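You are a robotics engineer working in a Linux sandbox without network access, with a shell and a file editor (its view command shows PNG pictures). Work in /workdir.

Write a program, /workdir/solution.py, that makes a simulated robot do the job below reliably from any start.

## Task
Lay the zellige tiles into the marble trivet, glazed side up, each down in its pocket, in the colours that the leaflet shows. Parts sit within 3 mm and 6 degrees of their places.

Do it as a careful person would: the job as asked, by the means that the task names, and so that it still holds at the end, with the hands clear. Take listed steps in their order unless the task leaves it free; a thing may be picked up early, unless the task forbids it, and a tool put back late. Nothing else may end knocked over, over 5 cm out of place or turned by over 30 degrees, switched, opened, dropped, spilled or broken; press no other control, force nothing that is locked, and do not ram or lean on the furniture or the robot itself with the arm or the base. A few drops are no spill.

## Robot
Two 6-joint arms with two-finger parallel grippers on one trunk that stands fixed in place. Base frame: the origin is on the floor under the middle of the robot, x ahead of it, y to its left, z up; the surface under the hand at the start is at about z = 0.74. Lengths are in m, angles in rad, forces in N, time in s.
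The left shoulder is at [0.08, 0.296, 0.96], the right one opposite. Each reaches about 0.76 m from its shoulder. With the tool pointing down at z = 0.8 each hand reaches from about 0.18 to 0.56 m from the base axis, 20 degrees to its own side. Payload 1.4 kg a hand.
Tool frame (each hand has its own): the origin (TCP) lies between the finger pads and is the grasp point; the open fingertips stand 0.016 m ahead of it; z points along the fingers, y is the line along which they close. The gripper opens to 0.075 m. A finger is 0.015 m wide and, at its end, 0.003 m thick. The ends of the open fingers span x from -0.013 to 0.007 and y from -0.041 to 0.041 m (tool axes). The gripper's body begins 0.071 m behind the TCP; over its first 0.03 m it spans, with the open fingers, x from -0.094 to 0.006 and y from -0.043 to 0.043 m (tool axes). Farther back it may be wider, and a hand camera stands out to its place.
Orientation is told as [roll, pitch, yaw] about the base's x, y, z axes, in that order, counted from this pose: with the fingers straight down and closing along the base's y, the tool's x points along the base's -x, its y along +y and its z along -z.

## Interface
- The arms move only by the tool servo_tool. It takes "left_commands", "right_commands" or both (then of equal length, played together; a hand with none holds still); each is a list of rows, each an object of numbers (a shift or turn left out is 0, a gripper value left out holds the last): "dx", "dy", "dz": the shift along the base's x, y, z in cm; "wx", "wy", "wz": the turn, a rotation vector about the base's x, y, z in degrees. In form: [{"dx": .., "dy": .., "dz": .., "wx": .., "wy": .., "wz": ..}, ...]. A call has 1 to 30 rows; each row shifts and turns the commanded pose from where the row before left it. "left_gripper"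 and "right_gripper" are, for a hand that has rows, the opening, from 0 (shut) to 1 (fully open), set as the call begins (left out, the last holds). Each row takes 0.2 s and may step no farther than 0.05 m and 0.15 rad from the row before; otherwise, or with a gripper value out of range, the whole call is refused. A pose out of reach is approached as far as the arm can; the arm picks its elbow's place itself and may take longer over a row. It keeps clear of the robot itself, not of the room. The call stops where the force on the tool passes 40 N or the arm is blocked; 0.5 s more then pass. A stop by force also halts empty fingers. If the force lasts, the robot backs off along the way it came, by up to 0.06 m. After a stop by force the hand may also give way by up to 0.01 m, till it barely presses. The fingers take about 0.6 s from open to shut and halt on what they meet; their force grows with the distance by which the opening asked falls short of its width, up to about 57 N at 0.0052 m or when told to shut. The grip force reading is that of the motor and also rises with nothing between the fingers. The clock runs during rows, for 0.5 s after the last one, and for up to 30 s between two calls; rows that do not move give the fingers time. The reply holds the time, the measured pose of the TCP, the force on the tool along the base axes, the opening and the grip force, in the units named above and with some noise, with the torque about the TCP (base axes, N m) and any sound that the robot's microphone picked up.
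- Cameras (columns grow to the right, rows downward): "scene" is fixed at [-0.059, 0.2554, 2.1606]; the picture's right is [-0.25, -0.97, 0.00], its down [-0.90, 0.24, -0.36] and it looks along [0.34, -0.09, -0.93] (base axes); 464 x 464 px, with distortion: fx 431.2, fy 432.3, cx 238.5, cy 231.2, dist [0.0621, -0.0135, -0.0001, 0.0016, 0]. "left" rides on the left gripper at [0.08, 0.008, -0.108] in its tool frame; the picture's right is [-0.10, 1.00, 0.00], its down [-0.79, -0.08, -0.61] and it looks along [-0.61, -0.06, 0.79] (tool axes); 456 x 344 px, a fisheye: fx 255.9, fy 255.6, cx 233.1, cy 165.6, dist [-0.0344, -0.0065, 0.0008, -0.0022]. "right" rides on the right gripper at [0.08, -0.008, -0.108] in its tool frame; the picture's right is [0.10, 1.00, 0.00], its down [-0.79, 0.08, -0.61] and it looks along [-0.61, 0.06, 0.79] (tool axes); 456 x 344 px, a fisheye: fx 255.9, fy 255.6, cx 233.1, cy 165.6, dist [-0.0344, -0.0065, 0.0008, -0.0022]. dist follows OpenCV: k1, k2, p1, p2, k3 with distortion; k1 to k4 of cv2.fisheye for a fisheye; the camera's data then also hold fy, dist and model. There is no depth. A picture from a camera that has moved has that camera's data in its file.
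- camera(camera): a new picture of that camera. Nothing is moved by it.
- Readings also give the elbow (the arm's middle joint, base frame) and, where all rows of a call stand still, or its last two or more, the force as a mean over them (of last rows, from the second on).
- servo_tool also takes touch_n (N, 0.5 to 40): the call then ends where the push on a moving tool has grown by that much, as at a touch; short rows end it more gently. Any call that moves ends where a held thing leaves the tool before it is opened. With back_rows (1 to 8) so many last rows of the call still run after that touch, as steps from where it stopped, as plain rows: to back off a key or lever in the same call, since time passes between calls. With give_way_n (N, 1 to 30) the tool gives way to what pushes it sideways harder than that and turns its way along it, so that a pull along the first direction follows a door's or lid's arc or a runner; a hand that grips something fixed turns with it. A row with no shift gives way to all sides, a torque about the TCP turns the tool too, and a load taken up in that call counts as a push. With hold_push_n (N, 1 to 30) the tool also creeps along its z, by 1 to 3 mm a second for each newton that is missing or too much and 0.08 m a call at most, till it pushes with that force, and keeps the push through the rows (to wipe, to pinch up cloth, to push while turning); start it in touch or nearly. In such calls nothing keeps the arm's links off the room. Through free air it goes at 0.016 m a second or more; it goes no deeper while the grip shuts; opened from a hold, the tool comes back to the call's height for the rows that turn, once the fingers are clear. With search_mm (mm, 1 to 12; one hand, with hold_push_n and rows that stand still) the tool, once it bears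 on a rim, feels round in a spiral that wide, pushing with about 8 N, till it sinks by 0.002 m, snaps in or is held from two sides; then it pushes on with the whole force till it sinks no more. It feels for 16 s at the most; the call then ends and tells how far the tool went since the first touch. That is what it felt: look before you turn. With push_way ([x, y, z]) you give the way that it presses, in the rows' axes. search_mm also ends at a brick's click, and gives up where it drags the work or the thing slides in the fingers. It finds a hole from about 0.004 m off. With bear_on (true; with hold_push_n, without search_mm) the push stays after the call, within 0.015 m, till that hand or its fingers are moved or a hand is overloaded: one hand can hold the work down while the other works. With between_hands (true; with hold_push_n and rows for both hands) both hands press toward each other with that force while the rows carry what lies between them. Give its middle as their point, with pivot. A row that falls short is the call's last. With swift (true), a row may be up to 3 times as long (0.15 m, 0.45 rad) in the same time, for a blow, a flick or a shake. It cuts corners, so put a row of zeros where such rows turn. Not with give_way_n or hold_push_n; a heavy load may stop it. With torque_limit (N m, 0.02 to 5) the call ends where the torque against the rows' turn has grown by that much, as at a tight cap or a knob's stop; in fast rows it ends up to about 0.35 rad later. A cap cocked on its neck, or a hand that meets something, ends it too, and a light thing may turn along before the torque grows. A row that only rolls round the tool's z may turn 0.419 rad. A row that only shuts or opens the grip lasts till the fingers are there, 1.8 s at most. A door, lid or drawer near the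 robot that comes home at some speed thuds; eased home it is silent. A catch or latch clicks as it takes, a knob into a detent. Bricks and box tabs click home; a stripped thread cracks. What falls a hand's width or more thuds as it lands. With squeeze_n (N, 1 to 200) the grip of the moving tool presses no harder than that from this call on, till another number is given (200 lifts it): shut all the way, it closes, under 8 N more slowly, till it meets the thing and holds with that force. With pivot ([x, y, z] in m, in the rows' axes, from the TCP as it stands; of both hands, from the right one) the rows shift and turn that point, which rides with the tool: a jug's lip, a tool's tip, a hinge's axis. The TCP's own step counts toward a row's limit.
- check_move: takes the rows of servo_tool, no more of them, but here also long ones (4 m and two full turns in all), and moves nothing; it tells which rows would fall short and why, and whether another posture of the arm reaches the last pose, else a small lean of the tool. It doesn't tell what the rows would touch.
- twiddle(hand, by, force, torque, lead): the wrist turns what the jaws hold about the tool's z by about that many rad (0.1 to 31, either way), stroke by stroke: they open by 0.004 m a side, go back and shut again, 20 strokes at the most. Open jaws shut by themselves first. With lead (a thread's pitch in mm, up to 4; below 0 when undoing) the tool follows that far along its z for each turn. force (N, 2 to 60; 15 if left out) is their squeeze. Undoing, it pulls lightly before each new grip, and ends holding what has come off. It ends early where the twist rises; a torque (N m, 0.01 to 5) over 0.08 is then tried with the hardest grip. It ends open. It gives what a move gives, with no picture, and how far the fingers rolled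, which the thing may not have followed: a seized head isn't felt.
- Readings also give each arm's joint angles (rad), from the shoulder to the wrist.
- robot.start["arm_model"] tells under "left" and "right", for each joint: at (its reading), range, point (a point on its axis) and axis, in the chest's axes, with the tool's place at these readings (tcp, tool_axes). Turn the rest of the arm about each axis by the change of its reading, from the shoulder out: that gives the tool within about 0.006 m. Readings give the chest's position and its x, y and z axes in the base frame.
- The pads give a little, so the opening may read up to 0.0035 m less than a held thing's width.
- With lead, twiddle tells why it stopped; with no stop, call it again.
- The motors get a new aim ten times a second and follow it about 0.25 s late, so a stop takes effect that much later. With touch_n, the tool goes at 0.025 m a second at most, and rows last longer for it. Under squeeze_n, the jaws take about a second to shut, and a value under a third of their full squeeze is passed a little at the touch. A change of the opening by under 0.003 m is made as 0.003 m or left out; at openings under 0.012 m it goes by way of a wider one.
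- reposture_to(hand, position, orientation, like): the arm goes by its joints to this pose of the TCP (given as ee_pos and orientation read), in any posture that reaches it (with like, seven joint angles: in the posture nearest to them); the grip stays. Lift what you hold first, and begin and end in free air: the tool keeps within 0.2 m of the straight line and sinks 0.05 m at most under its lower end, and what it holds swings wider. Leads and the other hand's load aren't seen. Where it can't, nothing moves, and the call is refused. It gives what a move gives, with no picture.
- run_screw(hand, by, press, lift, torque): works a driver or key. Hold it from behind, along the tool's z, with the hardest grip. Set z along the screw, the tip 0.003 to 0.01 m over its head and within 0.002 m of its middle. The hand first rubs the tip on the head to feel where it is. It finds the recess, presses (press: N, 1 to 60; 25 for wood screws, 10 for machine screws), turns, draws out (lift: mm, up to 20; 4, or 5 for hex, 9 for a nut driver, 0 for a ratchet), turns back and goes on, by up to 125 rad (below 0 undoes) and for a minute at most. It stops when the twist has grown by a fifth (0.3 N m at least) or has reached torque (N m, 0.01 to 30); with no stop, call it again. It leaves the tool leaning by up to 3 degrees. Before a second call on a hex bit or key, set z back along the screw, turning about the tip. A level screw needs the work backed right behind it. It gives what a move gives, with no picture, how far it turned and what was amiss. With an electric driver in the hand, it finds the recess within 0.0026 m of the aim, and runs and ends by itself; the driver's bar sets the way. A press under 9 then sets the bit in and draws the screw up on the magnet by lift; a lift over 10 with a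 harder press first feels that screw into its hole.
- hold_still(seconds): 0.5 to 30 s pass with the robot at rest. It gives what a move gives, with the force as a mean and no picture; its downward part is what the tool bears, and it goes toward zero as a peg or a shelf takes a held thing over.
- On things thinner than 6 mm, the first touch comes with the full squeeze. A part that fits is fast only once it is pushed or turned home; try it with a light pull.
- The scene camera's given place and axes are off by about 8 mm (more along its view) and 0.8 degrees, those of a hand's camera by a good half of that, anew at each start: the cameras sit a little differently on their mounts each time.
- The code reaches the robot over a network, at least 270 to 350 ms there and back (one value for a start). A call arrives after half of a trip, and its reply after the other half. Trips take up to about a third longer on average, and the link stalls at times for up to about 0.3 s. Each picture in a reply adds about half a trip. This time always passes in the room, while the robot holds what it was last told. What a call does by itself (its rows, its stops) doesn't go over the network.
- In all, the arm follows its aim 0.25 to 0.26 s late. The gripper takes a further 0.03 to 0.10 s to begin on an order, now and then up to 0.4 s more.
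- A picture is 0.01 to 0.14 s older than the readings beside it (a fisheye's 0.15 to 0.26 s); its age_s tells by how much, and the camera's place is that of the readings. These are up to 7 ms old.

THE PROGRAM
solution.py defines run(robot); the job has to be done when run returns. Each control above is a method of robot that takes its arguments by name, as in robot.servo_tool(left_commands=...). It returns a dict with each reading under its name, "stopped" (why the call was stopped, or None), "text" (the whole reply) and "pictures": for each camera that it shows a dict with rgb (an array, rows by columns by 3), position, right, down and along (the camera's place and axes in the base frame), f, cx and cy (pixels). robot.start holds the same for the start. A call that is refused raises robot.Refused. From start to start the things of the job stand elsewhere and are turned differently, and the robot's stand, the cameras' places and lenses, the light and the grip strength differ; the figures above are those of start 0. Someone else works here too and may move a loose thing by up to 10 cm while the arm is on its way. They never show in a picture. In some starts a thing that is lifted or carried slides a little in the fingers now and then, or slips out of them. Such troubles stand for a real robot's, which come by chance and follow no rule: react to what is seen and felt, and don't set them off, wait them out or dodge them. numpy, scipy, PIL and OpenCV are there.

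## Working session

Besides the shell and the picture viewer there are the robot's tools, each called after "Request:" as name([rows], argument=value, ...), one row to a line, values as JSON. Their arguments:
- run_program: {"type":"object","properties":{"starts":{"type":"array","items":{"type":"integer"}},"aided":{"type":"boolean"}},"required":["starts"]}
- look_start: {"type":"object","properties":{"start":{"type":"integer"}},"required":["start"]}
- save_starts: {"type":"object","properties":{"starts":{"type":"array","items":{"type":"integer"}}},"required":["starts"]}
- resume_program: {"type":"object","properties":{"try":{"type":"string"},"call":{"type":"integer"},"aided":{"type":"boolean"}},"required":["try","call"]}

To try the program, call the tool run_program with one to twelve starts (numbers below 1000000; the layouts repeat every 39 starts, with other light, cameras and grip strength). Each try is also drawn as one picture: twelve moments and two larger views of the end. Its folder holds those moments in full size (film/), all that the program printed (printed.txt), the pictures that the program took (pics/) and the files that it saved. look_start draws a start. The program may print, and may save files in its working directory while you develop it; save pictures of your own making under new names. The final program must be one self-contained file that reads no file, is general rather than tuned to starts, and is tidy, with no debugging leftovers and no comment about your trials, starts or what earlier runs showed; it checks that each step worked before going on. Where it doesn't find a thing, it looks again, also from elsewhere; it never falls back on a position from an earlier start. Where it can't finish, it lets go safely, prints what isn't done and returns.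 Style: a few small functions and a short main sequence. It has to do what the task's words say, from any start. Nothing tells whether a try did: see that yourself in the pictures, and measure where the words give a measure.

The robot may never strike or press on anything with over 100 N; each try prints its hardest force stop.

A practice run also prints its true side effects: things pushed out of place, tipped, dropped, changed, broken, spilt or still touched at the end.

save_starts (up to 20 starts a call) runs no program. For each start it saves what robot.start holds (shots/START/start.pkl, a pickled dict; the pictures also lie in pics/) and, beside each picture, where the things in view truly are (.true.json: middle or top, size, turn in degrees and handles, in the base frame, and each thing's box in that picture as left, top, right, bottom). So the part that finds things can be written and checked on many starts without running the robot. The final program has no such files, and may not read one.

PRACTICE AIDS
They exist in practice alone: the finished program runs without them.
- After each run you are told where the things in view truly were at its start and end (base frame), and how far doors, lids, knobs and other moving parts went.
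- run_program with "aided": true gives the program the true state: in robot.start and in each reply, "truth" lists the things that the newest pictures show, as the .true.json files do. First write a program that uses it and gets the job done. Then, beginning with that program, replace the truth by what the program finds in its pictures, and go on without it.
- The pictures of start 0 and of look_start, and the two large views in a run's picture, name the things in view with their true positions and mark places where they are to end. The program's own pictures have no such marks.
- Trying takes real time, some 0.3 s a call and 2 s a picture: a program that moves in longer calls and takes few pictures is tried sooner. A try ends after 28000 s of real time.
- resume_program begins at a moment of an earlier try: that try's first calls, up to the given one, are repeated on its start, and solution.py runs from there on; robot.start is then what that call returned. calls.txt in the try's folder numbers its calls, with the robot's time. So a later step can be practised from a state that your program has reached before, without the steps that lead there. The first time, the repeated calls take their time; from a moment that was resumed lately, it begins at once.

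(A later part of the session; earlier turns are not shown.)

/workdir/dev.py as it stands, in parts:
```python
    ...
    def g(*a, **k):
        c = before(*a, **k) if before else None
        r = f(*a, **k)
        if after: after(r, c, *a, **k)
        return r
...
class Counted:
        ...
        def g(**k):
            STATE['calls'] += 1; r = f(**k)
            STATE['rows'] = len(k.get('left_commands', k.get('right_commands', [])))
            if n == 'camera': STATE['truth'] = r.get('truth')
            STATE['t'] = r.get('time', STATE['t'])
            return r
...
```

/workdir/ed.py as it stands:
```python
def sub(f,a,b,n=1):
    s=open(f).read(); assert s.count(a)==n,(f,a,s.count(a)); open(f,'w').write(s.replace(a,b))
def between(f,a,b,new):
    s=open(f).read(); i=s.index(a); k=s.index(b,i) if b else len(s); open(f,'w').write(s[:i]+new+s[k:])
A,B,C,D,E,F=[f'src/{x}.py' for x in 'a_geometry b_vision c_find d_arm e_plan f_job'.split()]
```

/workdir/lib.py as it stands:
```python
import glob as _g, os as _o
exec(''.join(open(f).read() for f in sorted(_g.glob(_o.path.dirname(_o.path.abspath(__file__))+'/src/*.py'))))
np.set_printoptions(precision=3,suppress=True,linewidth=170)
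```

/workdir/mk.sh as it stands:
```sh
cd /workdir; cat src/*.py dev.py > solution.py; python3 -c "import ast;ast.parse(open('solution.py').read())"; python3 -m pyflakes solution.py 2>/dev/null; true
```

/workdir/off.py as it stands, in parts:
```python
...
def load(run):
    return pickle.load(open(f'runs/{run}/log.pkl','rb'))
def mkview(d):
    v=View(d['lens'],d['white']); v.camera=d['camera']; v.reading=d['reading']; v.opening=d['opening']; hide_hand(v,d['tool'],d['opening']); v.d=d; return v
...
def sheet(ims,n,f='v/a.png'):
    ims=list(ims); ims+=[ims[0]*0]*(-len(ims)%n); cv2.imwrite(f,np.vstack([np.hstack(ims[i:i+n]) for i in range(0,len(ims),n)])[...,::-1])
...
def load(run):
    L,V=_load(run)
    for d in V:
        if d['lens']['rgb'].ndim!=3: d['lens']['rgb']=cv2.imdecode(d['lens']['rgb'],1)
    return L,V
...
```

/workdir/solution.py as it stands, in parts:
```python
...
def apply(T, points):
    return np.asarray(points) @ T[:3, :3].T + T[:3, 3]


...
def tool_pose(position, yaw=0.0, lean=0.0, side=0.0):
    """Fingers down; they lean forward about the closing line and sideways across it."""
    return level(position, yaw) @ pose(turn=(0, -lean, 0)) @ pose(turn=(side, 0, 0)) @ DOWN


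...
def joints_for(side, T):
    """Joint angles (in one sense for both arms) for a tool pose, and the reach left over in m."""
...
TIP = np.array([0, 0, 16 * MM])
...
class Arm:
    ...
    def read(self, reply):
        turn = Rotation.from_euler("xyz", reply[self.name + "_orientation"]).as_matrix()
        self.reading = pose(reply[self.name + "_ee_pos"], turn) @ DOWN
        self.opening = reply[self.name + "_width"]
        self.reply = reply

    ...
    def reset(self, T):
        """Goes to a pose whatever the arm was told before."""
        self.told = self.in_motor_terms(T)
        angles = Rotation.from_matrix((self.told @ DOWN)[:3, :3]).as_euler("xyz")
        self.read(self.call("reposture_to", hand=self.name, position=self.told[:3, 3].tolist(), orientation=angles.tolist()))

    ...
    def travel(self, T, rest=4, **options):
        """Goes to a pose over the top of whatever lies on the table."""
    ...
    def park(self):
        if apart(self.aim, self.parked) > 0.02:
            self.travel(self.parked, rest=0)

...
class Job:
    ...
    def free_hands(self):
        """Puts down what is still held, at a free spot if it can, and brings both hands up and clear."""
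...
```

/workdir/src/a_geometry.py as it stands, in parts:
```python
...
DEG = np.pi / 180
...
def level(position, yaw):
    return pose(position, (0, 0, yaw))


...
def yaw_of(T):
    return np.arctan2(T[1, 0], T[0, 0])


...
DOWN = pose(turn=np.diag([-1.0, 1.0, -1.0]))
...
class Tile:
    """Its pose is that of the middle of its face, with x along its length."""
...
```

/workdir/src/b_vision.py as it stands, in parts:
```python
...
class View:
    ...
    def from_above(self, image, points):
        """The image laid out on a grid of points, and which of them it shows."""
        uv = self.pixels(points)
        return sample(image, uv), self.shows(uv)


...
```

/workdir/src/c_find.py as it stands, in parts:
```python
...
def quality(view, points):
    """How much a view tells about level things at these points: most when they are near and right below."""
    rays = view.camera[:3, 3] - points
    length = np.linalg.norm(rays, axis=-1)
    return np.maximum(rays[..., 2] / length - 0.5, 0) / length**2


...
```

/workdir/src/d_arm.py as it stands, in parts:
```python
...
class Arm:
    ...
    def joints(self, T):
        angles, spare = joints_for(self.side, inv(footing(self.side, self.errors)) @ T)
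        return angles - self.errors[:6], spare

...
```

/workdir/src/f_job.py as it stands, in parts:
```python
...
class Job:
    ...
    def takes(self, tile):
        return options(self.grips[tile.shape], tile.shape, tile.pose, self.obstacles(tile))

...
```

```bash
cd /workdir && cat > q3.py <<'E'
from off import *
from plan4 import R
job=Job(R); job.trivet=level((.51,.03,.76),102*DEG)
for x,y in [(.533,-.34),(.533,-.39),(.533,-.44),(.543,-.453),(.533,-.49),(.533,-.54),(.583,-.34),(.583,-.39),(.583,-.44),(.561,-.469),(.583,-.49),(.633,-.44),(.633,-.54)]:
    o=f'{x} {y} '
    for yaw in (87,93,105):
        t=Tile('petal','green',level((x,y,.765),yaw*DEG)); tk=job.takes(t)
        rows=sorted([(g.cost+s,g,Pp) for g,(s,Pp) in tk.items()],key=first)[:2]
        o+=' | '+', '.join(f"{c:.1f} l{g.lean/DEG:.0f} y{yaw_of(Pp@g.hold@DOWN)/DEG:.0f} el{g.arm.joints(Pp@g.hold)[0][2]:.2f}{'S' if nears_shelf(Pp@g.hold) else ''}" for c,g,Pp in rows)
    print(o)
E
python3 q3.py; grep -h 'right lean.*green petal \[ 5' runs/03*/trace.txt runs/02[6-9]*/trace.txt | awk '{print $4,$6,$7,$11,$12,$14}' | sort -k5 | head -70
```

```text
0.533 -0.34  | 0.3 l0 y87 el1.20, 0.9 l-10 y87 el1.17 | 0.3 l0 y93 el1.23, 1.0 l-10 y93 el1.24 | 0.4 l0 y105 el1.31, 1.0 l-10 y105 el1.38
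0.533 -0.39  | 0.3 l0 y87 el1.18, 1.0 l-10 y87 el1.19 | 0.4 l0 y93 el1.22, 1.0 l-10 y93 el1.26 | 1.1 l-10 y105 el1.39, 1.7 l31 y-75 el1.42
0.533 -0.44  | 0.4 l0 y87 el1.11, 1.0 l-10 y87 el1.16 | 0.4 l0 y93 el1.15, 1.0 l-10 y93 el1.24 | 1.7 l31 y-75 el1.40, 2.4 l34 y-75 el1.44
0.543 -0.453  | 0.4 l0 y87 el0.99, 1.0 l-10 y87 el1.06 | 0.4 l0 y93 el1.04, 1.1 l-10 y93 el1.14 | 1.7 l31 y-75 el1.31, 2.4 l34 y-75 el1.36
0.533 -0.49  | 0.4 l0 y87 el0.99, 1.0 l-10 y87 el1.09 | 1.1 l-10 y93 el1.17, 1.7 l31 y-87 el1.20 | 1.7 l31 y-75 el1.34, 2.4 l34 y-75 el1.39
0.533 -0.54  | 1.1 l-10 y87 el0.96, 1.7 l31 y-93 el0.99 | 1.7 l31 y-87 el1.08, 2.4 l34 y-87 el1.13 | 1.6 l31 y-75 el1.23, 2.3 l34 y-75 el1.30
0.583 -0.34  | 8.9 l27 y-43 el1.26, 8.9 l27 y37 el1.25 | 1.8 l-10 y93 el0.71, 2.6 l31 y-87 el0.71 | 0.7 l0 y105 el0.82, 1.1 l-10 y105 el0.95
0.583 -0.39  | 8.9 l27 y-43 el1.25, 9.0 l27 y37 el1.15 | 1.7 l-10 y93 el0.74, 2.4 l31 y-87 el0.76 | 1.1 l-10 y105 el0.97, 1.7 l31 y-75 el1.00
0.583 -0.44  | 8.9 l27 y-43 el1.19, 9.0 l27 y37 el1.00 | 1.9 l-10 y93 el0.70, 2.5 l31 y-87 el0.73 | 1.7 l31 y-75 el0.98, 2.4 l34 y-75 el1.03
0.561 -0.469  | 1.1 l0 y87 el0.72, 1.3 l-10 y87 el0.83 | 0.9 l0 y93 el0.79, 1.1 l-10 y93 el0.94 | 1.7 l31 y-75 el1.15, 2.4 l34 y-75 el1.20
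0.583 -0.49  | 8.9 l27 y-43 el1.08, 9.6 l31 y-43 el1.22 | 3.7 l-20 y93 el0.74, 4.2 l38 y-87 el0.76 | 1.7 l31 y-75 el0.89, 2.4 l34 y-75 el0.97
0.633 -0.44  | 9.8 l31 y-43 el0.84, 10.2 l34 y-43 el0.97 | 9.6 l31 y-37 el0.90, 10.2 l34 y-37 el1.03 | 9.5 l27 y-25 el0.75, 9.5 l31 y-25 el0.96
0.633 -0.54  | 11.5 l38 y-43 el0.87, 12.9 l42 y-43 el1.04 | 11.0 l34 y-37 el0.70, 11.4 l38 y-37 el0.92 | 10.8 l34 y-25 el0.75, 11.4 l38 y-25 el0.96
right 27 w30 529. -134.4 y89
right 38 w30 579. -134.4 y91
right 40 w30 578.7 -134.4 y91
right 42 w30 578. -135.2 y91
right 38 w30 580. -135.7 y89
right 42 w30 524.6 -145.4 y88
right 38 w30 553.7 -161.9 y89
right 38 w30 556.4 -164.4 y89
right 20 w44 592.7 -190.8 y89
right 20 w30 537.7 -232.8 y90
right 10 w30 550.8 -235.7 y89
right 20 w30 541.5 -236.7 y89
right 10 w30 531.2 -238.4 y89
right 10 w30 531.4 -239.2 y89
right 20 w30 538.6 -245.4 y89
right 20 w30 533.4 -249. ]
right 20 w30 526.5 -249.2 y88
right 20 w30 527.5 -249.3 ]
right 10 w30 569.8 -266.7 y86
right 20 w44 590.7 -280.2 y-90
right 20 w44 589.8 -280.9 y-90
right 27 w30 517. -289.1 y22
right 20 w44 581. -296.7 y89
right 10 w30 527.4 -299. y88
right 20 w44 580.8 -334.7 y88
right 20 w44 580.1 -335. y88
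right 20 w30 530. -337.6 y87
right 20 w44 582.7 -337.7 y89
right 27 w30 521.1 -346.3 y-93
right 20 w44 593. -393. y-92
right 31 w30 510.7 -397.7 y-0
right 0 w30 554.2 -438.1 y89
right 20 w30 543.6 -439.1 y-92
right 10 w30 532.2 -441.2 y-91
right 10 w30 531.5 -441.2 y89
right 10 w30 531.9 -441.8 y89
right 10 w30 532.4 -442.6 y-92
right 20 w30 529.8 -442.9 y-92
right 20 w30 529.7 -443.2 y-92
right 10 w30 529.8 -443.3 y-92
right 20 w30 537.5 -450.9 y-92
right 20 w30 528.7 -451.4 ]
right 10 w30 543.5 -452.4 y88
right 10 w30 543. -452.6 y-92
right 10 w30 542.1 -454.2 y87
right 20 w30 528.1 -455.5 y-86
right 20 w30 561. -468.8 y-95
right 20 w30 527.5 -473.7 y-74
right 10 w30 517.5 -477.1 y-104
right 10 w30 517.3 -478.5 y-104
right 27 w44 594.2 -482.1 y-91
right 27 w44 593.2 -482.4 y-92
right 20 w44 574.8 -513.2 y-95
right 20 w30 518.3 -522.9 ]
```

```bash
cd /workdir && python3 - <<'E'
from ed import *
sub(F,"(0.54, 0.14, 0.89, 20)","(0.53, 0.14, 0.895, 20)")
E
cat > tst.py <<'E'

def run(robot):
    np.set_printoptions(precision=0, suppress=True)
    job = Job(robot); L, R = job.arms
    for arm in job.arms: arm.reset(arm.parked)
    def show(w, arm): print(w, arm.name, apply(arm.tool, TIP) * 1e3, joints_for(arm.side, arm.reading)[0] / DEG)
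    def tries(arm, T, raw=False):
        try:
            if raw:
                for k in range(3): arm.read(robot.servo_tool(**{arm.name + '_commands': [dict(dx=1.5, dy=-.5)] * 2 + [dict(dx=0)] * 2}))
                arm.told = arm.reading.copy()
            else: arm.travel(T, opening=0)
        except Trouble as t: print('  T', str(t)[-70:])
        show('at', arm)
        try: job.free_hands()
        except Trouble as t: print('  FREE', t)
        show('  freed', arm); arm.park()
    tries(L, tool_pose((.21, .29, .81), -8 * DEG))
    tries(L, tool_pose((.2, .1, .795), -127 * DEG))
    tries(R, tool_pose((.21, .064, .8), 138 * DEG, 10 * DEG))
    tries(L, tool_pose((.19, .45, .805), 98 * DEG, 10 * DEG))
    R.travel(tool_pose((.55, -.2, .88), 0, 18 * DEG)); tries(R, None, True)
E
cat src/*.py tst.py > solution.py
```

```text
(no output)
```

Request:
run_program(starts=[2], aided=true)

```text
start 2: the program ran to its end; ended at 108 s after 49 calls; force stops 0; side effects: none; picture: runs/034_start2/film.png
truly, at the start (base frame, m): marble trivet middle [0.51, 0.03, 0.75], turned -78.0 degrees; large star tile middle [0.274, 0.407, 0.748], turned 2.0 degrees; petal tile middle [0.397, 0.5, 0.756], turned -93.0 degrees; diamond tile middle [0.397, 0.4, 0.756], turned -90.0 degrees; petal tile middle [0.533, 0.5, 0.756], turned -90.0 degrees; diamond tile middle [0.533, -0.34, 0.756], turned -87.0 degrees; petal tile middle [0.37, 0.311, 0.756], turned -133.0 degrees; diamond tile middle [0.465, -0.24, 0.756], turned -87.0 degrees; petal tile middle [0.505, 0.313, 0.756], turned -17.0 degrees; diamond tile middle [0.465, 0.5, 0.756], turned -87.0 degrees; petal tile middle [0.465, -0.34, 0.756], turned -93.0 degrees; diamond tile middle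 [0.465, -0.44, 0.756], turned -90.0 degrees; petal tile middle [0.533, -0.24, 0.756], turned -90.0 degrees; diamond tile middle [0.463, 0.382, 0.756], turned -40.0 degrees; petal tile middle [0.312, -0.237, 0.748], turned -107.0 degrees; diamond tile middle [0.533, 0.4, 0.756], turned -87.0 degrees
truly, at the end (base frame, m): marble trivet middle [0.51, 0.03, 0.75], turned -78.0 degrees; large star tile middle [0.274, 0.407, 0.748], turned 2.0 degrees; petal tile middle [0.397, 0.5, 0.756], turned -93.0 degrees; diamond tile middle [0.397, 0.4, 0.756], turned -90.0 degrees; petal tile middle [0.533, 0.5, 0.756], turned -90.0 degrees; diamond tile middle [0.533, -0.34, 0.756], turned -87.0 degrees; petal tile middle [0.37, 0.311, 0.756], turned -133.0 degrees; diamond tile middle [0.465, -0.24, 0.756], turned -87.0 degrees; petal tile middle [0.505, 0.313, 0.756], turned -17.0 degrees; diamond tile middle [0.465, 0.5, 0.756], turned -87.0 degrees; petal tile middle [0.465, -0.34, 0.756], turned -93.0 degrees; diamond tile middle [0.465, -0.44, 0.756], turned -90.0 degrees; petal tile middle [0.533, -0.24, 0.756], turned -90.0 degrees; diamond tile middle [0.463, 0.382, 0.756], turned -40.0 degrees; petal tile middle [0.312, -0.237, 0.748], turned -107.0 degrees; diamond tile middle [0.533, 0.4, 0.756], turned -87.0 degrees
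  T : the arm would meet the robot's body; short by 0.012 m and 0.017 rad)
at left [225. 300. 823.] [ -1.  -2. 142.  42.  -0.   6.]
  freed left [287. 300. 849.] [ -1.   6. 126.  48.  -0.   6.]
  T 24: the arm would meet the robot's body; short by 0.01 m and 0.07 rad)
at left [207. 107. 809.] [-62.  10. 132.  39.  -1.  61.]
  freed left [250. 148. 849.] [-48.   2. 130.  48.  -1.  74.]
  T  4: the arm would meet the robot's body; short by 0.005 m and 0.0 rad)
at right [206.  62. 802.] [ 70.  34.  97.  46.  10. -67.]
  freed right [236.  12. 849.] [ 62.  23. 103.  52.  10. -75.]
at left [190. 450. 790.] [ 52.  -0. 148.  26.   7. -45.]
  freed left [240. 416. 849.] [ 36.  -6. 137.  45.   8. -61.]
at right [ 604. -216.  868.] [ 9. 70. 19. 73. -3.  9.]
  freed right [ 541. -240.  859.] [ 7. 44. 68. 52. -2.  8.]
```

```bash
cd /workdir && sh mk.sh && cp -r src old/src_v9
```

```text
(no output)
```

Request:
run_program(starts=[82,86,91,45,53,55,56,58])

```text
start 82: the program ran to its end; ended at 1745 s after 792 calls; force stops 0; side effects: none; picture: runs/035_start82/film.png
truly, at the start (base frame, m): marble trivet middle [0.56, 0.03, 0.75], turned -78.0 degrees; large star tile middle [0.515, 0.4, 0.756], turned -93.0 degrees; petal tile middle [0.403, 0.52, 0.754], turned 19.0 degrees; diamond tile middle [0.447, 0.4, 0.756], turned -90.0 degrees; petal tile middle [0.583, 0.5, 0.756], turned -90.0 degrees; diamond tile middle [0.583, -0.34, 0.756], turned -87.0 degrees; petal tile middle [0.494, 0.315, 0.756], turned -77.0 degrees; diamond tile middle [0.515, -0.24, 0.756], turned -87.0 degrees; petal tile middle [0.583, 0.3, 0.756], turned -93.0 degrees; diamond tile middle [0.515, 0.5, 0.756], turned -87.0 degrees; petal tile middle [0.515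, -0.34, 0.756], turned -93.0 degrees; diamond tile middle [0.515, -0.44, 0.756], turned -90.0 degrees; petal tile middle [0.583, -0.24, 0.756], turned -90.0 degrees; diamond tile middle [0.36, 0.354, 0.748], turned 115.0 degrees; petal tile middle [0.368, -0.26, 0.748], turned 63.0 degrees; diamond tile middle [0.583, 0.4, 0.756], turned -87.0 degrees
truly, at the end (base frame, m): marble trivet middle [0.519, 0.027, 0.75], turned -78.0 degrees; large star tile middle [0.519, 0.027, 0.761], turned -123.0 degrees; petal tile middle [0.483, 0.08, 0.761], turned -56.0 degrees; diamond tile middle [0.499, 0.125, 0.76], turned -78.0 degrees; petal tile middle [0.583, 0.015, 0.761], turned 169.0 degrees; diamond tile middle [0.602, -0.026, 0.761], turned -33.0 degrees; petal tile middle [0.555, -0.026, 0.76], turned -56.0 degrees; diamond tile middle [0.54, -0.07, 0.761], turned -78.0 degrees; petal tile middle [0.531, 0.09, 0.761], turned -100.0 degrees; diamond tile middle [0.573, 0.111, 0.761], turned -124.0 degrees; petal tile middle [0.573, 0.063, 0.761], turned 34.0 degrees; diamond tile middle [0.422, 0.007, 0.761], turned 12.0 degrees; petal tile middle [0.508, -0.036, 0.761], turned -101.0 degrees; diamond tile middle [0.436, 0.082, 0.761], turned 147.0 degrees; petal tile middle [0.467, -0.009, 0.761], turned 34.0 degrees; diamond tile middle [0.617, 0.047, 0.761], turned -168.0 degrees
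Looking again: the green petal is not felt where it was
Not laid: nothing

start 86: the program ran to its end; ended at 1587 s after 677 calls; force stops 0; side effects: none; picture: runs/035_start86/film.png
truly, at the start (base frame, m): marble trivet middle [0.51, -0.02, 0.75], turned -78.0 degrees; large star tile middle [0.443, 0.348, 0.756], turned -9.0 degrees; petal tile middle [0.397, 0.45, 0.756], turned -93.0 degrees; diamond tile middle [0.224, 0.296, 0.748], turned 141.0 degrees; petal tile middle [0.533, 0.45, 0.756], turned -90.0 degrees; diamond tile middle [0.533, -0.39, 0.756], turned -87.0 degrees; petal tile middle [0.341, 0.282, 0.753], turned 34.0 degrees; diamond tile middle [0.465, -0.29, 0.756], turned -87.0 degrees; petal tile middle [0.533, 0.25, 0.756], turned -93.0 degrees; diamond tile middle [0.465, 0.45, 0.756], turned -87.0 degrees; petal tile middle [0.451, -0.391, 0.756], turned -101.0 degrees; diamond tile middle [0.465, -0.49, 0.756], turned -90.0 degrees; petal tile middle [0.533, -0.29, 0.756], turned -90.0 degrees; diamond tile middle [0.465, 0.25, 0.756], turned -90.0 degrees; petal tile middle [0.316, -0.298, 0.748], turned -17.0 degrees; diamond tile middle [0.533, 0.35, 0.756], turned -87.0 degrees
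truly, at the end (base frame, m): marble trivet middle [0.471, -0.019, 0.75], turned -77.0 degrees; large star tile middle [0.472, -0.019, 0.761], turned -77.0 degrees; petal tile middle [0.419, -0.056, 0.761], turned 36.0 degrees; diamond tile middle [0.448, 0.078, 0.761], turned 103.0 degrees; petal tile middle [0.482, 0.045, 0.761], turned 81.0 degrees; diamond tile middle [0.42, -0.103, 0.761], turned 58.0 degrees; petal tile middle [0.435, 0.033, 0.761], turned -55.0 degrees; diamond tile middle [0.494, -0.115, 0.761], turned -77.0 degrees; petal tile middle [0.409, -0.008, 0.761], turned 170.0 degrees; diamond tile middle [0.523, 0.066, 0.761], turned -122.0 degrees; petal tile middle [0.523, 0.019, 0.761], turned 36.0 degrees; diamond tile middle [0.569, 0.005, 0.761], turned 13.0 degrees; petal tile middle [0.462, -0.081, 0.761], turned 81.0 degrees; diamond tile middle [0.388, 0.033, 0.761], turned 149.0 degrees; petal tile middle [0.51, -0.071, 0.761], turned -54.0 degrees; diamond tile middle [0.375, -0.041, 0.761], turned -167.0 degrees
Not laid: nothing

start 91: the program ran to its end; ended at 1666 s after 745 calls; force stops 0; side effects: none; picture: runs/035_start91/film.png
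truly, at the start (base frame, m): marble trivet middle [0.51, 0.03, 0.75], turned -78.0 degrees; large star tile middle [0.255, 0.384, 0.748], turned 145.0 degrees; petal tile middle [0.359, 0.499, 0.755], turned 141.0 degrees; diamond tile middle [0.397, 0.4, 0.756], turned -90.0 degrees; petal tile middle [0.533, 0.5, 0.756], turned -90.0 degrees; diamond tile middle [0.533, -0.34, 0.756], turned -87.0 degrees; petal tile middle [0.397, 0.3, 0.756], turned -87.0 degrees; diamond tile middle [0.47, -0.22, 0.756], turned 26.0 degrees; petal tile middle [0.533, 0.3, 0.756], turned -93.0 degrees; diamond tile middle [0.465, 0.5, 0.756], turned -87.0 degrees; petal tile middle [0.459, -0.363, 0.756], turned 90.0 degrees; diamond tile middle [0.465, -0.44, 0.756], turned -90.0 degrees; petal tile middle [0.533, -0.24, 0.756], turned -90.0 degrees; diamond tile middle [0.463, 0.408, 0.756], turned 167.0 degrees; petal tile middle [0.304, -0.335, 0.748], turned 1.0 degrees; diamond tile middle [0.533, 0.4, 0.756], turned -87.0 degrees
truly, at the end (base frame, m): marble trivet middle [0.51, 0.03, 0.75], turned -78.0 degrees; large star tile middle [0.511, 0.03, 0.761], turned 57.0 degrees; petal tile middle [0.473, 0.083, 0.761], turned 125.0 degrees; diamond tile middle [0.608, 0.051, 0.761], turned -168.0 degrees; petal tile middle [0.573, 0.019, 0.761], turned 169.0 degrees; diamond tile middle [0.594, -0.024, 0.761], turned -33.0 degrees; petal tile middle [0.547, -0.024, 0.761], turned -55.0 degrees; diamond tile middle [0.531, -0.066, 0.761], turned 102.0 degrees; petal tile middle [0.522, 0.094, 0.761], turned -101.0 degrees; diamond tile middle [0.565, 0.114, 0.761], turned -123.0 degrees; petal tile middle [0.564, 0.066, 0.761], turned -145.0 degrees; diamond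 tile middle [0.414, 0.009, 0.761], turned 13.0 degrees; petal tile middle [0.499, -0.033, 0.761], turned -100.0 degrees; diamond tile middle [0.426, 0.084, 0.761], turned 147.0 degrees; petal tile middle [0.457, -0.007, 0.761], turned 35.0 degrees; diamond tile middle [0.49, 0.127, 0.761], turned -78.0 degrees
Not laid: nothing

start 45: the program ran to its end; ended at 1590 s after 696 calls; force stops 0; side effects: none; picture: runs/035_start45/film.png
truly, at the start (base frame, m): marble trivet middle [0.476, 0.11, 0.75], turned -166.0 degrees; large star tile middle [0.515, 0.5, 0.756], turned -93.0 degrees; petal tile middle [0.405, 0.561, 0.755], turned 11.0 degrees; diamond tile middle [0.28, 0.412, 0.748], turned 82.0 degrees; petal tile middle [0.583, 0.6, 0.756], turned -90.0 degrees; diamond tile middle [0.583, -0.24, 0.756], turned -87.0 degrees; petal tile middle [0.44, 0.41, 0.756], turned -135.0 degrees; diamond tile middle [0.515, -0.14, 0.756], turned -87.0 degrees; petal tile middle [0.583, 0.4, 0.756], turned -93.0 degrees; diamond tile middle [0.515, 0.6, 0.756], turned -87.0 degrees; petal tile middle [0.528, -0.266, 0.756], turned 87.0 degrees; diamond tile middle [0.515, -0.34, 0.756], turned -90.0 degrees; petal tile middle [0.583, -0.14, 0.756], turned -90.0 degrees; diamond tile middle [0.515, 0.4, 0.756], turned -90.0 degrees; petal tile middle [0.396, -0.195, 0.753], turned 1.0 degrees; diamond tile middle [0.583, 0.5, 0.756], turned -87.0 degrees
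truly, at the end (base frame, m): marble trivet middle [0.476, 0.11, 0.75], turned -166.0 degrees; large star tile middle [0.477, 0.109, 0.761], turned -122.0 degrees; petal tile middle [0.438, 0.162, 0.761], turned -54.0 degrees; diamond tile middle [0.453, 0.206, 0.76], turned 104.0 degrees; petal tile middle [0.485, 0.173, 0.761], turned 82.0 degrees; diamond tile middle [0.392, 0.162, 0.761], turned -31.0 degrees; petal tile middle [0.513, 0.058, 0.761], turned 126.0 degrees; diamond tile middle [0.38, 0.087, 0.761], turned 14.0 degrees; petal tile middle [0.54, 0.099, 0.761], turned 171.0 degrees; diamond tile middle [0.56, 0.059, 0.761], turned 148.0 degrees; petal tile middle [0.529, 0.148, 0.761], turned 36.0 degrees; diamond tile middle [0.5, 0.014, 0.761], turned -77.0 degrees; petal tile middle [0.467, 0.047, 0.761], turned -99.0 degrees; diamond tile middle [0.528, 0.194, 0.761], turned -122.0 degrees; petal tile middle [0.425, 0.072, 0.761], turned 36.0 degrees; diamond tile middle [0.571, 0.133, 0.761], turned -166.0 degrees
Not laid: nothing

start 53: the program ran to its end; ended at 1863 s after 814 calls; force stops 0; side effects: none; picture: runs/035_start53/film.png
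truly, at the start (base frame, m): marble trivet middle [0.51, 0.03, 0.75], turned -78.0 degrees; large star tile middle [0.309, 0.409, 0.748], turned 4.0 degrees; petal tile middle [0.397, 0.5, 0.756], turned -93.0 degrees; diamond tile middle [0.467, 0.377, 0.756], turned -86.0 degrees; petal tile middle [0.533, 0.5, 0.756], turned -90.0 degrees; diamond tile middle [0.533, -0.34, 0.756], turned -87.0 degrees; petal tile middle [0.284, 0.283, 0.748], turned 10.0 degrees; diamond tile middle [0.465, -0.24, 0.756], turned -87.0 degrees; petal tile middle [0.533, 0.3, 0.756], turned -93.0 degrees; diamond tile middle [0.465, 0.5, 0.756], turned -87.0 degrees; petal tile middle [0.465, -0.34, 0.756], turned -93.0 degrees; diamond tile middle [0.465, -0.44, 0.756], turned -90.0 degrees; petal tile middle [0.533, -0.24, 0.756], turned -90.0 degrees; diamond tile middle [0.465, 0.3, 0.756], turned -90.0 degrees; petal tile middle [0.36, -0.309, 0.755], turned -56.0 degrees; diamond tile middle [0.52, 0.393, 0.756], turned 79.0 degrees
truly, at the end (base frame, m): marble trivet middle [0.51, 0.03, 0.75], turned -78.0 degrees; large star tile middle [0.51, 0.029, 0.761], turned -78.0 degrees; petal tile middle [0.473, 0.082, 0.761], turned 124.0 degrees; diamond tile middle [0.49, 0.127, 0.761], turned -77.0 degrees; petal tile middle [0.574, 0.018, 0.761], turned 169.0 degrees; diamond tile middle [0.593, -0.024, 0.761], turned -32.0 degrees; petal tile middle [0.457, -0.007, 0.761], turned -146.0 degrees; diamond tile middle [0.53, -0.068, 0.761], turned 102.0 degrees; petal tile middle [0.521, 0.092, 0.761], turned -100.0 degrees; diamond tile middle [0.563, 0.113, 0.761], turned -123.0 degrees; petal tile middle [0.563, 0.066, 0.761], turned 34.0 degrees; diamond tile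 middle [0.413, 0.009, 0.761], turned 12.0 degrees; petal tile middle [0.448, 0.041, 0.761], turned 169.0 degrees; diamond tile middle [0.426, 0.084, 0.761], turned -32.0 degrees; petal tile middle [0.547, -0.024, 0.761], turned 124.0 degrees; diamond tile middle [0.607, 0.05, 0.761], turned 12.0 degrees
Looking again: stopped in row 4 (right hand): the held thing left the tool; the commanded pose is now the measured one
Looking again: stopped in row 8 (right hand): the held thing left the tool; the commanded pose is now the measured one
Not laid: nothing

start 55: the program ran to its end; ended at 2059 s after 921 calls; force stops 0; side effects: none; picture: runs/035_start55/film.png
truly, at the start (base frame, m): marble trivet middle [0.51, 0.08, 0.75], turned -78.0 degrees; large star tile middle [0.239, 0.367, 0.748], turned 142.0 degrees; petal tile middle [0.397, 0.55, 0.756], turned -93.0 degrees; diamond tile middle [0.397, 0.352, 0.756], turned 107.0 degrees; petal tile middle [0.533, 0.55, 0.756], turned -90.0 degrees; diamond tile middle [0.533, -0.29, 0.756], turned -87.0 degrees; petal tile middle [0.244, 0.45, 0.748], turned 1.0 degrees; diamond tile middle [0.473, -0.219, 0.756], turned -173.0 degrees; petal tile middle [0.533, 0.35, 0.756], turned -93.0 degrees; diamond tile middle [0.465, 0.55, 0.756], turned -87.0 degrees; petal tile middle [0.465, -0.29, 0.756], turned -93.0 degrees; diamond tile middle [0.465, -0.39, 0.756], turned -90.0 degrees; petal tile middle [0.533, -0.19, 0.756], turned -90.0 degrees; diamond tile middle [0.402, 0.418, 0.756], turned 177.0 degrees; petal tile middle [0.354, -0.257, 0.754], turned 28.0 degrees; diamond tile middle [0.533, 0.45, 0.756], turned -87.0 degrees
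truly, at the end (base frame, m): marble trivet middle [0.463, 0.083, 0.75], turned -77.0 degrees; large star tile middle [0.463, 0.082, 0.76], turned 13.0 degrees; petal tile middle [0.5, 0.03, 0.761], turned 125.0 degrees; diamond tile middle [0.442, 0.18, 0.761], turned 102.0 degrees; petal tile middle [0.526, 0.072, 0.761], turned 170.0 degrees; diamond tile middle [0.41, 0.0, 0.761], turned -123.0 degrees; petal tile middle [0.427, 0.135, 0.761], turned -56.0 degrees; diamond tile middle [0.484, -0.013, 0.761], turned -78.0 degrees; petal tile middle [0.474, 0.146, 0.761], turned 80.0 degrees; diamond tile middle [0.516, 0.167, 0.761], turned -123.0 degrees; petal tile middle [0.515, 0.12, 0.76], turned 35.0 degrees; diamond tile middle [0.366, 0.062, 0.761], turned 12.0 degrees; petal tile middle [0.452, 0.021, 0.761], turned -101.0 degrees; diamond tile middle [0.547, 0.03, 0.761], turned 147.0 degrees; petal tile middle [0.41, 0.047, 0.761], turned 34.0 degrees; diamond tile middle [0.56, 0.105, 0.761], turned -168.0 degrees
Looking again: stopped in row 4 (left hand): the held thing left the tool; the commanded pose is now the measured one
Looking again: the blue petal at 292.5 degrees does not go down into its pocket
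Looking again: stopped in row 4 (left hand): the held thing left the tool; the commanded pose is now the measured one
Not laid: nothing

start 56: the program ran to its end; ended at 1758 s after 777 calls; force stops 0; side effects: none; picture: runs/035_start56/film.png
truly, at the start (base frame, m): marble trivet middle [0.51, 0.03, 0.75], turned -78.0 degrees; large star tile middle [0.465, 0.4, 0.756], turned -93.0 degrees; petal tile middle [0.358, 0.48, 0.755], turned -35.0 degrees; diamond tile middle [0.397, 0.4, 0.756], turned -90.0 degrees; petal tile middle [0.533, 0.5, 0.756], turned -90.0 degrees; diamond tile middle [0.533, -0.34, 0.756], turned -87.0 degrees; petal tile middle [0.459, 0.297, 0.756], turned 27.0 degrees; diamond tile middle [0.469, -0.226, 0.756], turned 162.0 degrees; petal tile middle [0.533, 0.3, 0.756], turned -93.0 degrees; diamond tile middle [0.447, 0.507, 0.756], turned -32.0 degrees; petal tile middle [0.478, -0.329, 0.756], turned -96.0 degrees; diamond tile middle [0.45, -0.477, 0.756], turned 89.0 degrees; petal tile middle [0.533, -0.24, 0.756], turned -90.0 degrees; diamond tile middle [0.27, 0.338, 0.748], turned -161.0 degrees; petal tile middle [0.295, -0.236, 0.748], turned 52.0 degrees; diamond tile middle [0.533, 0.4, 0.756], turned -87.0 degrees
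truly, at the end (base frame, m): marble trivet middle [0.51, 0.03, 0.75], turned -78.0 degrees; large star tile middle [0.509, 0.029, 0.76], turned -168.0 degrees; petal tile middle [0.473, 0.083, 0.761], turned -55.0 degrees; diamond tile middle [0.607, 0.05, 0.761], turned -167.0 degrees; petal tile middle [0.521, 0.092, 0.761], turned 80.0 degrees; diamond tile middle [0.593, -0.024, 0.761], turned -32.0 degrees; petal tile middle [0.547, -0.024, 0.761], turned -55.0 degrees; diamond tile middle [0.414, 0.01, 0.761], turned -167.0 degrees; petal tile middle [0.448, 0.041, 0.761], turned -10.0 degrees; diamond tile middle [0.564, 0.113, 0.761], turned 57.0 degrees; petal tile middle [0.563, 0.066, 0.761], turned -145.0 degrees; diamond tile middle [0.53, -0.068, 0.761], turned -77.0 degrees; petal tile middle [0.499, -0.033, 0.761], turned 80.0 degrees; diamond tile middle [0.427, 0.084, 0.761], turned 147.0 degrees; petal tile middle [0.458, -0.006, 0.761], turned 34.0 degrees; diamond tile middle [0.49, 0.127, 0.761], turned -78.0 degrees
Looking again: the green petal is not felt where it was
Not laid: nothing

start 58: the program ran to its end; ended at 2223 s after 976 calls; force stops 0; side effects: none; picture: runs/035_start58/film.png
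truly, at the start (base frame, m): marble trivet middle [0.56, -0.02, 0.75], turned -78.0 degrees; large star tile middle [0.515, 0.35, 0.756], turned -93.0 degrees; petal tile middle [0.419, 0.449, 0.756], turned -2.0 degrees; diamond tile middle [0.34, 0.26, 0.748], turned -103.0 degrees; petal tile middle [0.572, 0.466, 0.756], turned -79.0 degrees; diamond tile middle [0.583, -0.39, 0.756], turned -87.0 degrees; petal tile middle [0.447, 0.25, 0.756], turned -87.0 degrees; diamond tile middle [0.515, -0.29, 0.756], turned -87.0 degrees; petal tile middle [0.583, 0.25, 0.756], turned -93.0 degrees; diamond tile middle [0.515, 0.45, 0.756], turned -87.0 degrees; petal tile middle [0.515, -0.39, 0.756], turned -93.0 degrees; diamond tile middle [0.514, -0.478, 0.756], turned 57.0 degrees; petal tile middle [0.583, -0.29, 0.756], turned -90.0 degrees; diamond tile middle [0.511, 0.275, 0.756], turned -94.0 degrees; petal tile middle [0.447, -0.342, 0.756], turned -90.0 degrees; diamond tile middle [0.583, 0.35, 0.756], turned -87.0 degrees
truly, at the end (base frame, m): marble trivet middle [0.515, -0.024, 0.75], turned -91.0 degrees; large star tile middle [0.516, -0.025, 0.761], turned -136.0 degrees; petal tile middle [0.456, -0.047, 0.761], turned 21.0 degrees; diamond tile middle [0.517, 0.074, 0.761], turned -91.0 degrees; petal tile middle [0.574, -0.05, 0.761], turned -24.0 degrees; diamond tile middle [0.584, -0.096, 0.761], turned -46.0 degrees; petal tile middle [0.492, 0.036, 0.761], turned -68.0 degrees; diamond tile middle [0.615, -0.026, 0.761], turned -2.0 degrees; petal tile middle [0.457, 0.001, 0.761], turned 156.0 degrees; diamond tile middle [0.587, 0.044, 0.761], turned -136.0 degrees; petal tile middle [0.539, -0.084, 0.761], turned 111.0 degrees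; diamond tile middle [0.513, -0.122, 0.761], turned 89.0 degrees; petal tile middle [0.489, -0.082, 0.761], turned -113.0 degrees; diamond tile middle [0.447, 0.047, 0.761], turned -46.0 degrees; petal tile middle [0.576, -0.001, 0.761], turned 21.0 degrees; diamond tile middle [0.416, -0.022, 0.761], turned 179.0 degrees
Looking again: stopped in row 10 (right hand): the held thing left the tool; the commanded pose is now the measured one
Looking again: a tile lay upside down
Looking again: a tile lay upside down
Looking again: the blue petal is not where it seemed to be
Not laid: nothing
```

```bash
cd /workdir && cat > fin.py <<'E'
from off import *
import sys
ims=[]
for run in sys.argv[1:]:
    L,V=load(run); s=[l for l in L if l['kind']=='survey'][-1]; T=s['trivet']
    T=T@level((0,0,0),np.pi*(np.sin(yaw_of(T))<0))
    a,b=np.meshgrid(np.arange(.2,-.2,-.001),np.arange(-.15,.15,.001)); g=apply(T,np.stack([a,b,a*0+.009],-1))
    best=np.zeros(a.shape); o=np.zeros(a.shape+(3,))
    for i in s['views']:
        v=mkview(V[i]); im,sh=v.from_above(v.rgb,g); q=quality(v,g)*sh; o[q>best]=im[q>best]; best=np.maximum(q,best)
    o=np.clip(o*200,0,255).astype(np.uint8); cv2.putText(o,run,(2,14),0,.5,(255,255,0),1); ims.append(o)
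sheet(ims,4)
E
python3 fin.py 035_start{82,86,91,45,53,55,56,58} 033_start{40,44,51,52,57}; for r in 53 55 58; do echo == $r; grep -v '^       \|^    trivet\|see v' runs/035_start$r/trace.txt | grep -B7 TROUBLE | cut -c1-170; done
```

```text
== 53
  study v35 blue petal 0.87 [ 353.8 -316.2  761.7] y125 t21 
  study v36 blue petal 0.88 [ 462.  -349.9  765.2] y86 t0 
t=294 call 106 right lean 10 w30 blue petal [ 353.8 -316.2  761.7] y-55 t21
    locate v37 0.89 [-0.6 -0.1  1.2  0.  -0.  -0.5] 
   lined 1 el2.65 [-1.1  0.1 -1.   0.8]
   width 29.3 held [-1.3  0.  -0.3]
    -> blue petal at 112.5 degrees [461.1 -13.3 769.5] y34 t0
!! TROUBLE stopped in row 4 (right hand): the held thing left the tool; the commanded pose is now the measured one call 113
--
   felt 2.0 F 7.7
    locate v136 0.84 [-3.4 -2.6 -0.  -0.  -0.   0.6] 
    locate v137 0.86 [-0.  -0.5  0.  -0.  -0.  -0.1] 
   lined 2 el1.81 [ 2.7  2.9  5.2 -0.3] [ 0.4 -0.4 -0.2 -0.3]
   width 27.7 held [-0.8 -0.  -0.7]
    -> yellow diamond at 180 degrees [533.2 -75.3 769.5] y101 t0
   lined 3 el1.01 [-1.8 -2.3 -2.2 -0.1] [ 0.5 -0.9  0.8  0. ] [ 0.3 -0.5  0.8  0. ]
!! TROUBLE stopped in row 8 (right hand): the held thing left the tool; the commanded pose is now the measured one call 488
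== 55
t=256 call 90 left lean 10 w50 red large star [254.3 366.6 758.4] y53 t0
   felt -2.1 F 15.0
    locate v32 0.76 [-1.8  3.6 -0.1 -0.  -0.  -0.2] 
    locate v33 0.74 [ 0.1 -0.1 -0.  -0.   0.  -0.1] 
   lined 2 el2.62 [-0.7 -4.1  1.2  0.3] [ 1.  -0.1 -0.3  0.1]
   width 46.7 held [-0.4  0.   0.6]
    -> red large star at 0 degrees [482.1  88.9 769.5] y-31 t0
!! TROUBLE stopped in row 4 (left hand): the held thing left the tool; the commanded pose is now the measured one call 103
--
   insert False [ 4.7  4.9  9.2  1.1 -1.3  0.2] sunk False give 1.0 raised -0.2 bite 4.2 F [-2.7 -2.6 10.1] w29.0
   lined 5 el0.72 [-0.3 -3.   2.7 -0.2] [ 1.7 -1.2 -1.1 -0.1] [ 1.3 -1.8  0.6  0.1] [ 0.4 -1.2 -0.   0.1] [-0.4  0.3  0.9  0.2]
   insert False [-1.1 -0.   4.6 -0.2  0.1  0.2] sunk False give 1.0 raised 1.1 bite 5.1 F [-1.  -1.  10.1] w29.0
   lined 6 el0.66 [ 0.8 -2.8  2.1 -0.3] [ 1.7 -0.7  0.5  0.1] [ 0.3 -1.6 -0.7  0.2] [-1.1  1.4 -0.3  0.4] [-1.5  0.8 -0.4  0.1] [-0.8  1.3  0.4  0. ]
   insert False [ 3.6  5.3  9.3  0.8 -1.1  0. ] sunk False give 1.0 raised -0.0 bite 4.3 F [-4.6 -4.7 10.5] w29.0
   lined 4 el0.71 [ 0.4 -2.9  2.5 -0.3] [ 1.3 -1.9  0.4 -0.1] [ 1.7 -1.4 -0.3 -0. ] [-0.4  0.1  1.4  0.3]
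   insert False [-1.2 -0.1  5.1 -0.3  0.1  0.3] sunk False give 1.0 raised 1.2 bite 5.1 F [-4.9 -3.8 11.4] w29.0
!! TROUBLE the blue petal at 292.5 degrees does not go down into its pocket call 343
--
t=887 call 386 left lean 10 w30 blue petal [312.9 -66.2 757.4] y-111 t0
   felt -1.1 F 8.9
    locate v125 0.87 [-3.5  2.8 -0.   0.  -0.  -1.2] 
    locate v126 0.83 [-0.1 -0.1 -0.   0.   0.  -1. ] 
   lined 2 el1.44 [ 4.1 -4.5  4.6  0.7] [-0.4  0.8 -0.4  1.5]
   width 29.1 held [-0.8  0.   0.1]
    -> blue petal at 292.5 degrees [532.5 124.4 769.5] y36 t0
!! TROUBLE stopped in row 4 (left hand): the held thing left the tool; the commanded pose is now the measured one call 400
== 58
    offset_in v62 0.89 [ 0.2  0.7 -0.   0.  -0.  -0.1] 
t=493 call 201 right lean 27 w30 blue petal [ 439.1 -367.8  765.3] y-92 t0
   felt -0.8 F 7.9
    locate v63 0.82 [-1.5 -0.8 -0.  -0.  -0.   0.3] 
   lined 1 el1.83 [ 0.5 -0.7  2.3 -0.6]
   width 28.9 held [ 0.8  0.  -0.5]
    -> blue petal at 292.5 degrees [584.1 -29.2 769.5] y18 t0
!! TROUBLE stopped in row 10 (right hand): the held thing left the tool; the commanded pose is now the measured one call 215
--
t=620 call 252 right lean 38 w30 bare overturned petal [ 380.1 -337.7  760.1] y-71 t8
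    locate v77 0.59 [-1.8  4.5  0.8 -0.   0.  -3.6] 
    locate v78 0.57 [-1.5  1.8  0.2  0.  -0.  -1.5] 
    locate v79 0.58 [ 0.1  0.5 -0.1 -0.  -0.   0.4] 
   lined 3 el2.38 [ 1.4 -4.9 -1.4  3.7] [ 1.9 -2.6 -0.1  1.3] [ 0.3 -0.2  0.2 -0.4]
   width 29.3 held [ 0.1  0.  -0.6]
   turned over bare overturned petal [278.6 377.7 940.5] y0 t1 [ 310.8 -371.3  879.1] y93 t73
!! TROUBLE a tile lay upside down call 268
--
  study v92 bare overturned petal 0.69 [ 275.7 -336.6  760.4] y88 t0 
t=746 call 304 right lean 38 w30 bare overturned petal [ 275.7 -336.6  760.4] y-92 t0
   felt -2.2 F -0.6
    locate v93 0.70 [ 0.5 -0.9 -0.1  0.   0.  -0.3] 
   lined 1 el2.52 [-1.7 -1.   1.6 -0.2]
   width 28.9 held [ 0.5  0.  -0.6]
   turned over bare overturned petal [279.5 378.1 939.4] y1 t1 [ 311.4 -370.7  885.7] y-119 t72
!! TROUBLE a tile lay upside down call 320
survey: loose 15 laid 4 trivet [522.8 -49.4 760. ] y86 t0 call 353 v94
  study v106 blue petal 0.44 [ 331.9 -405.   761.6] y65 t35 
!! TROUBLE the blue petal is not where it seemed to be call 356
```

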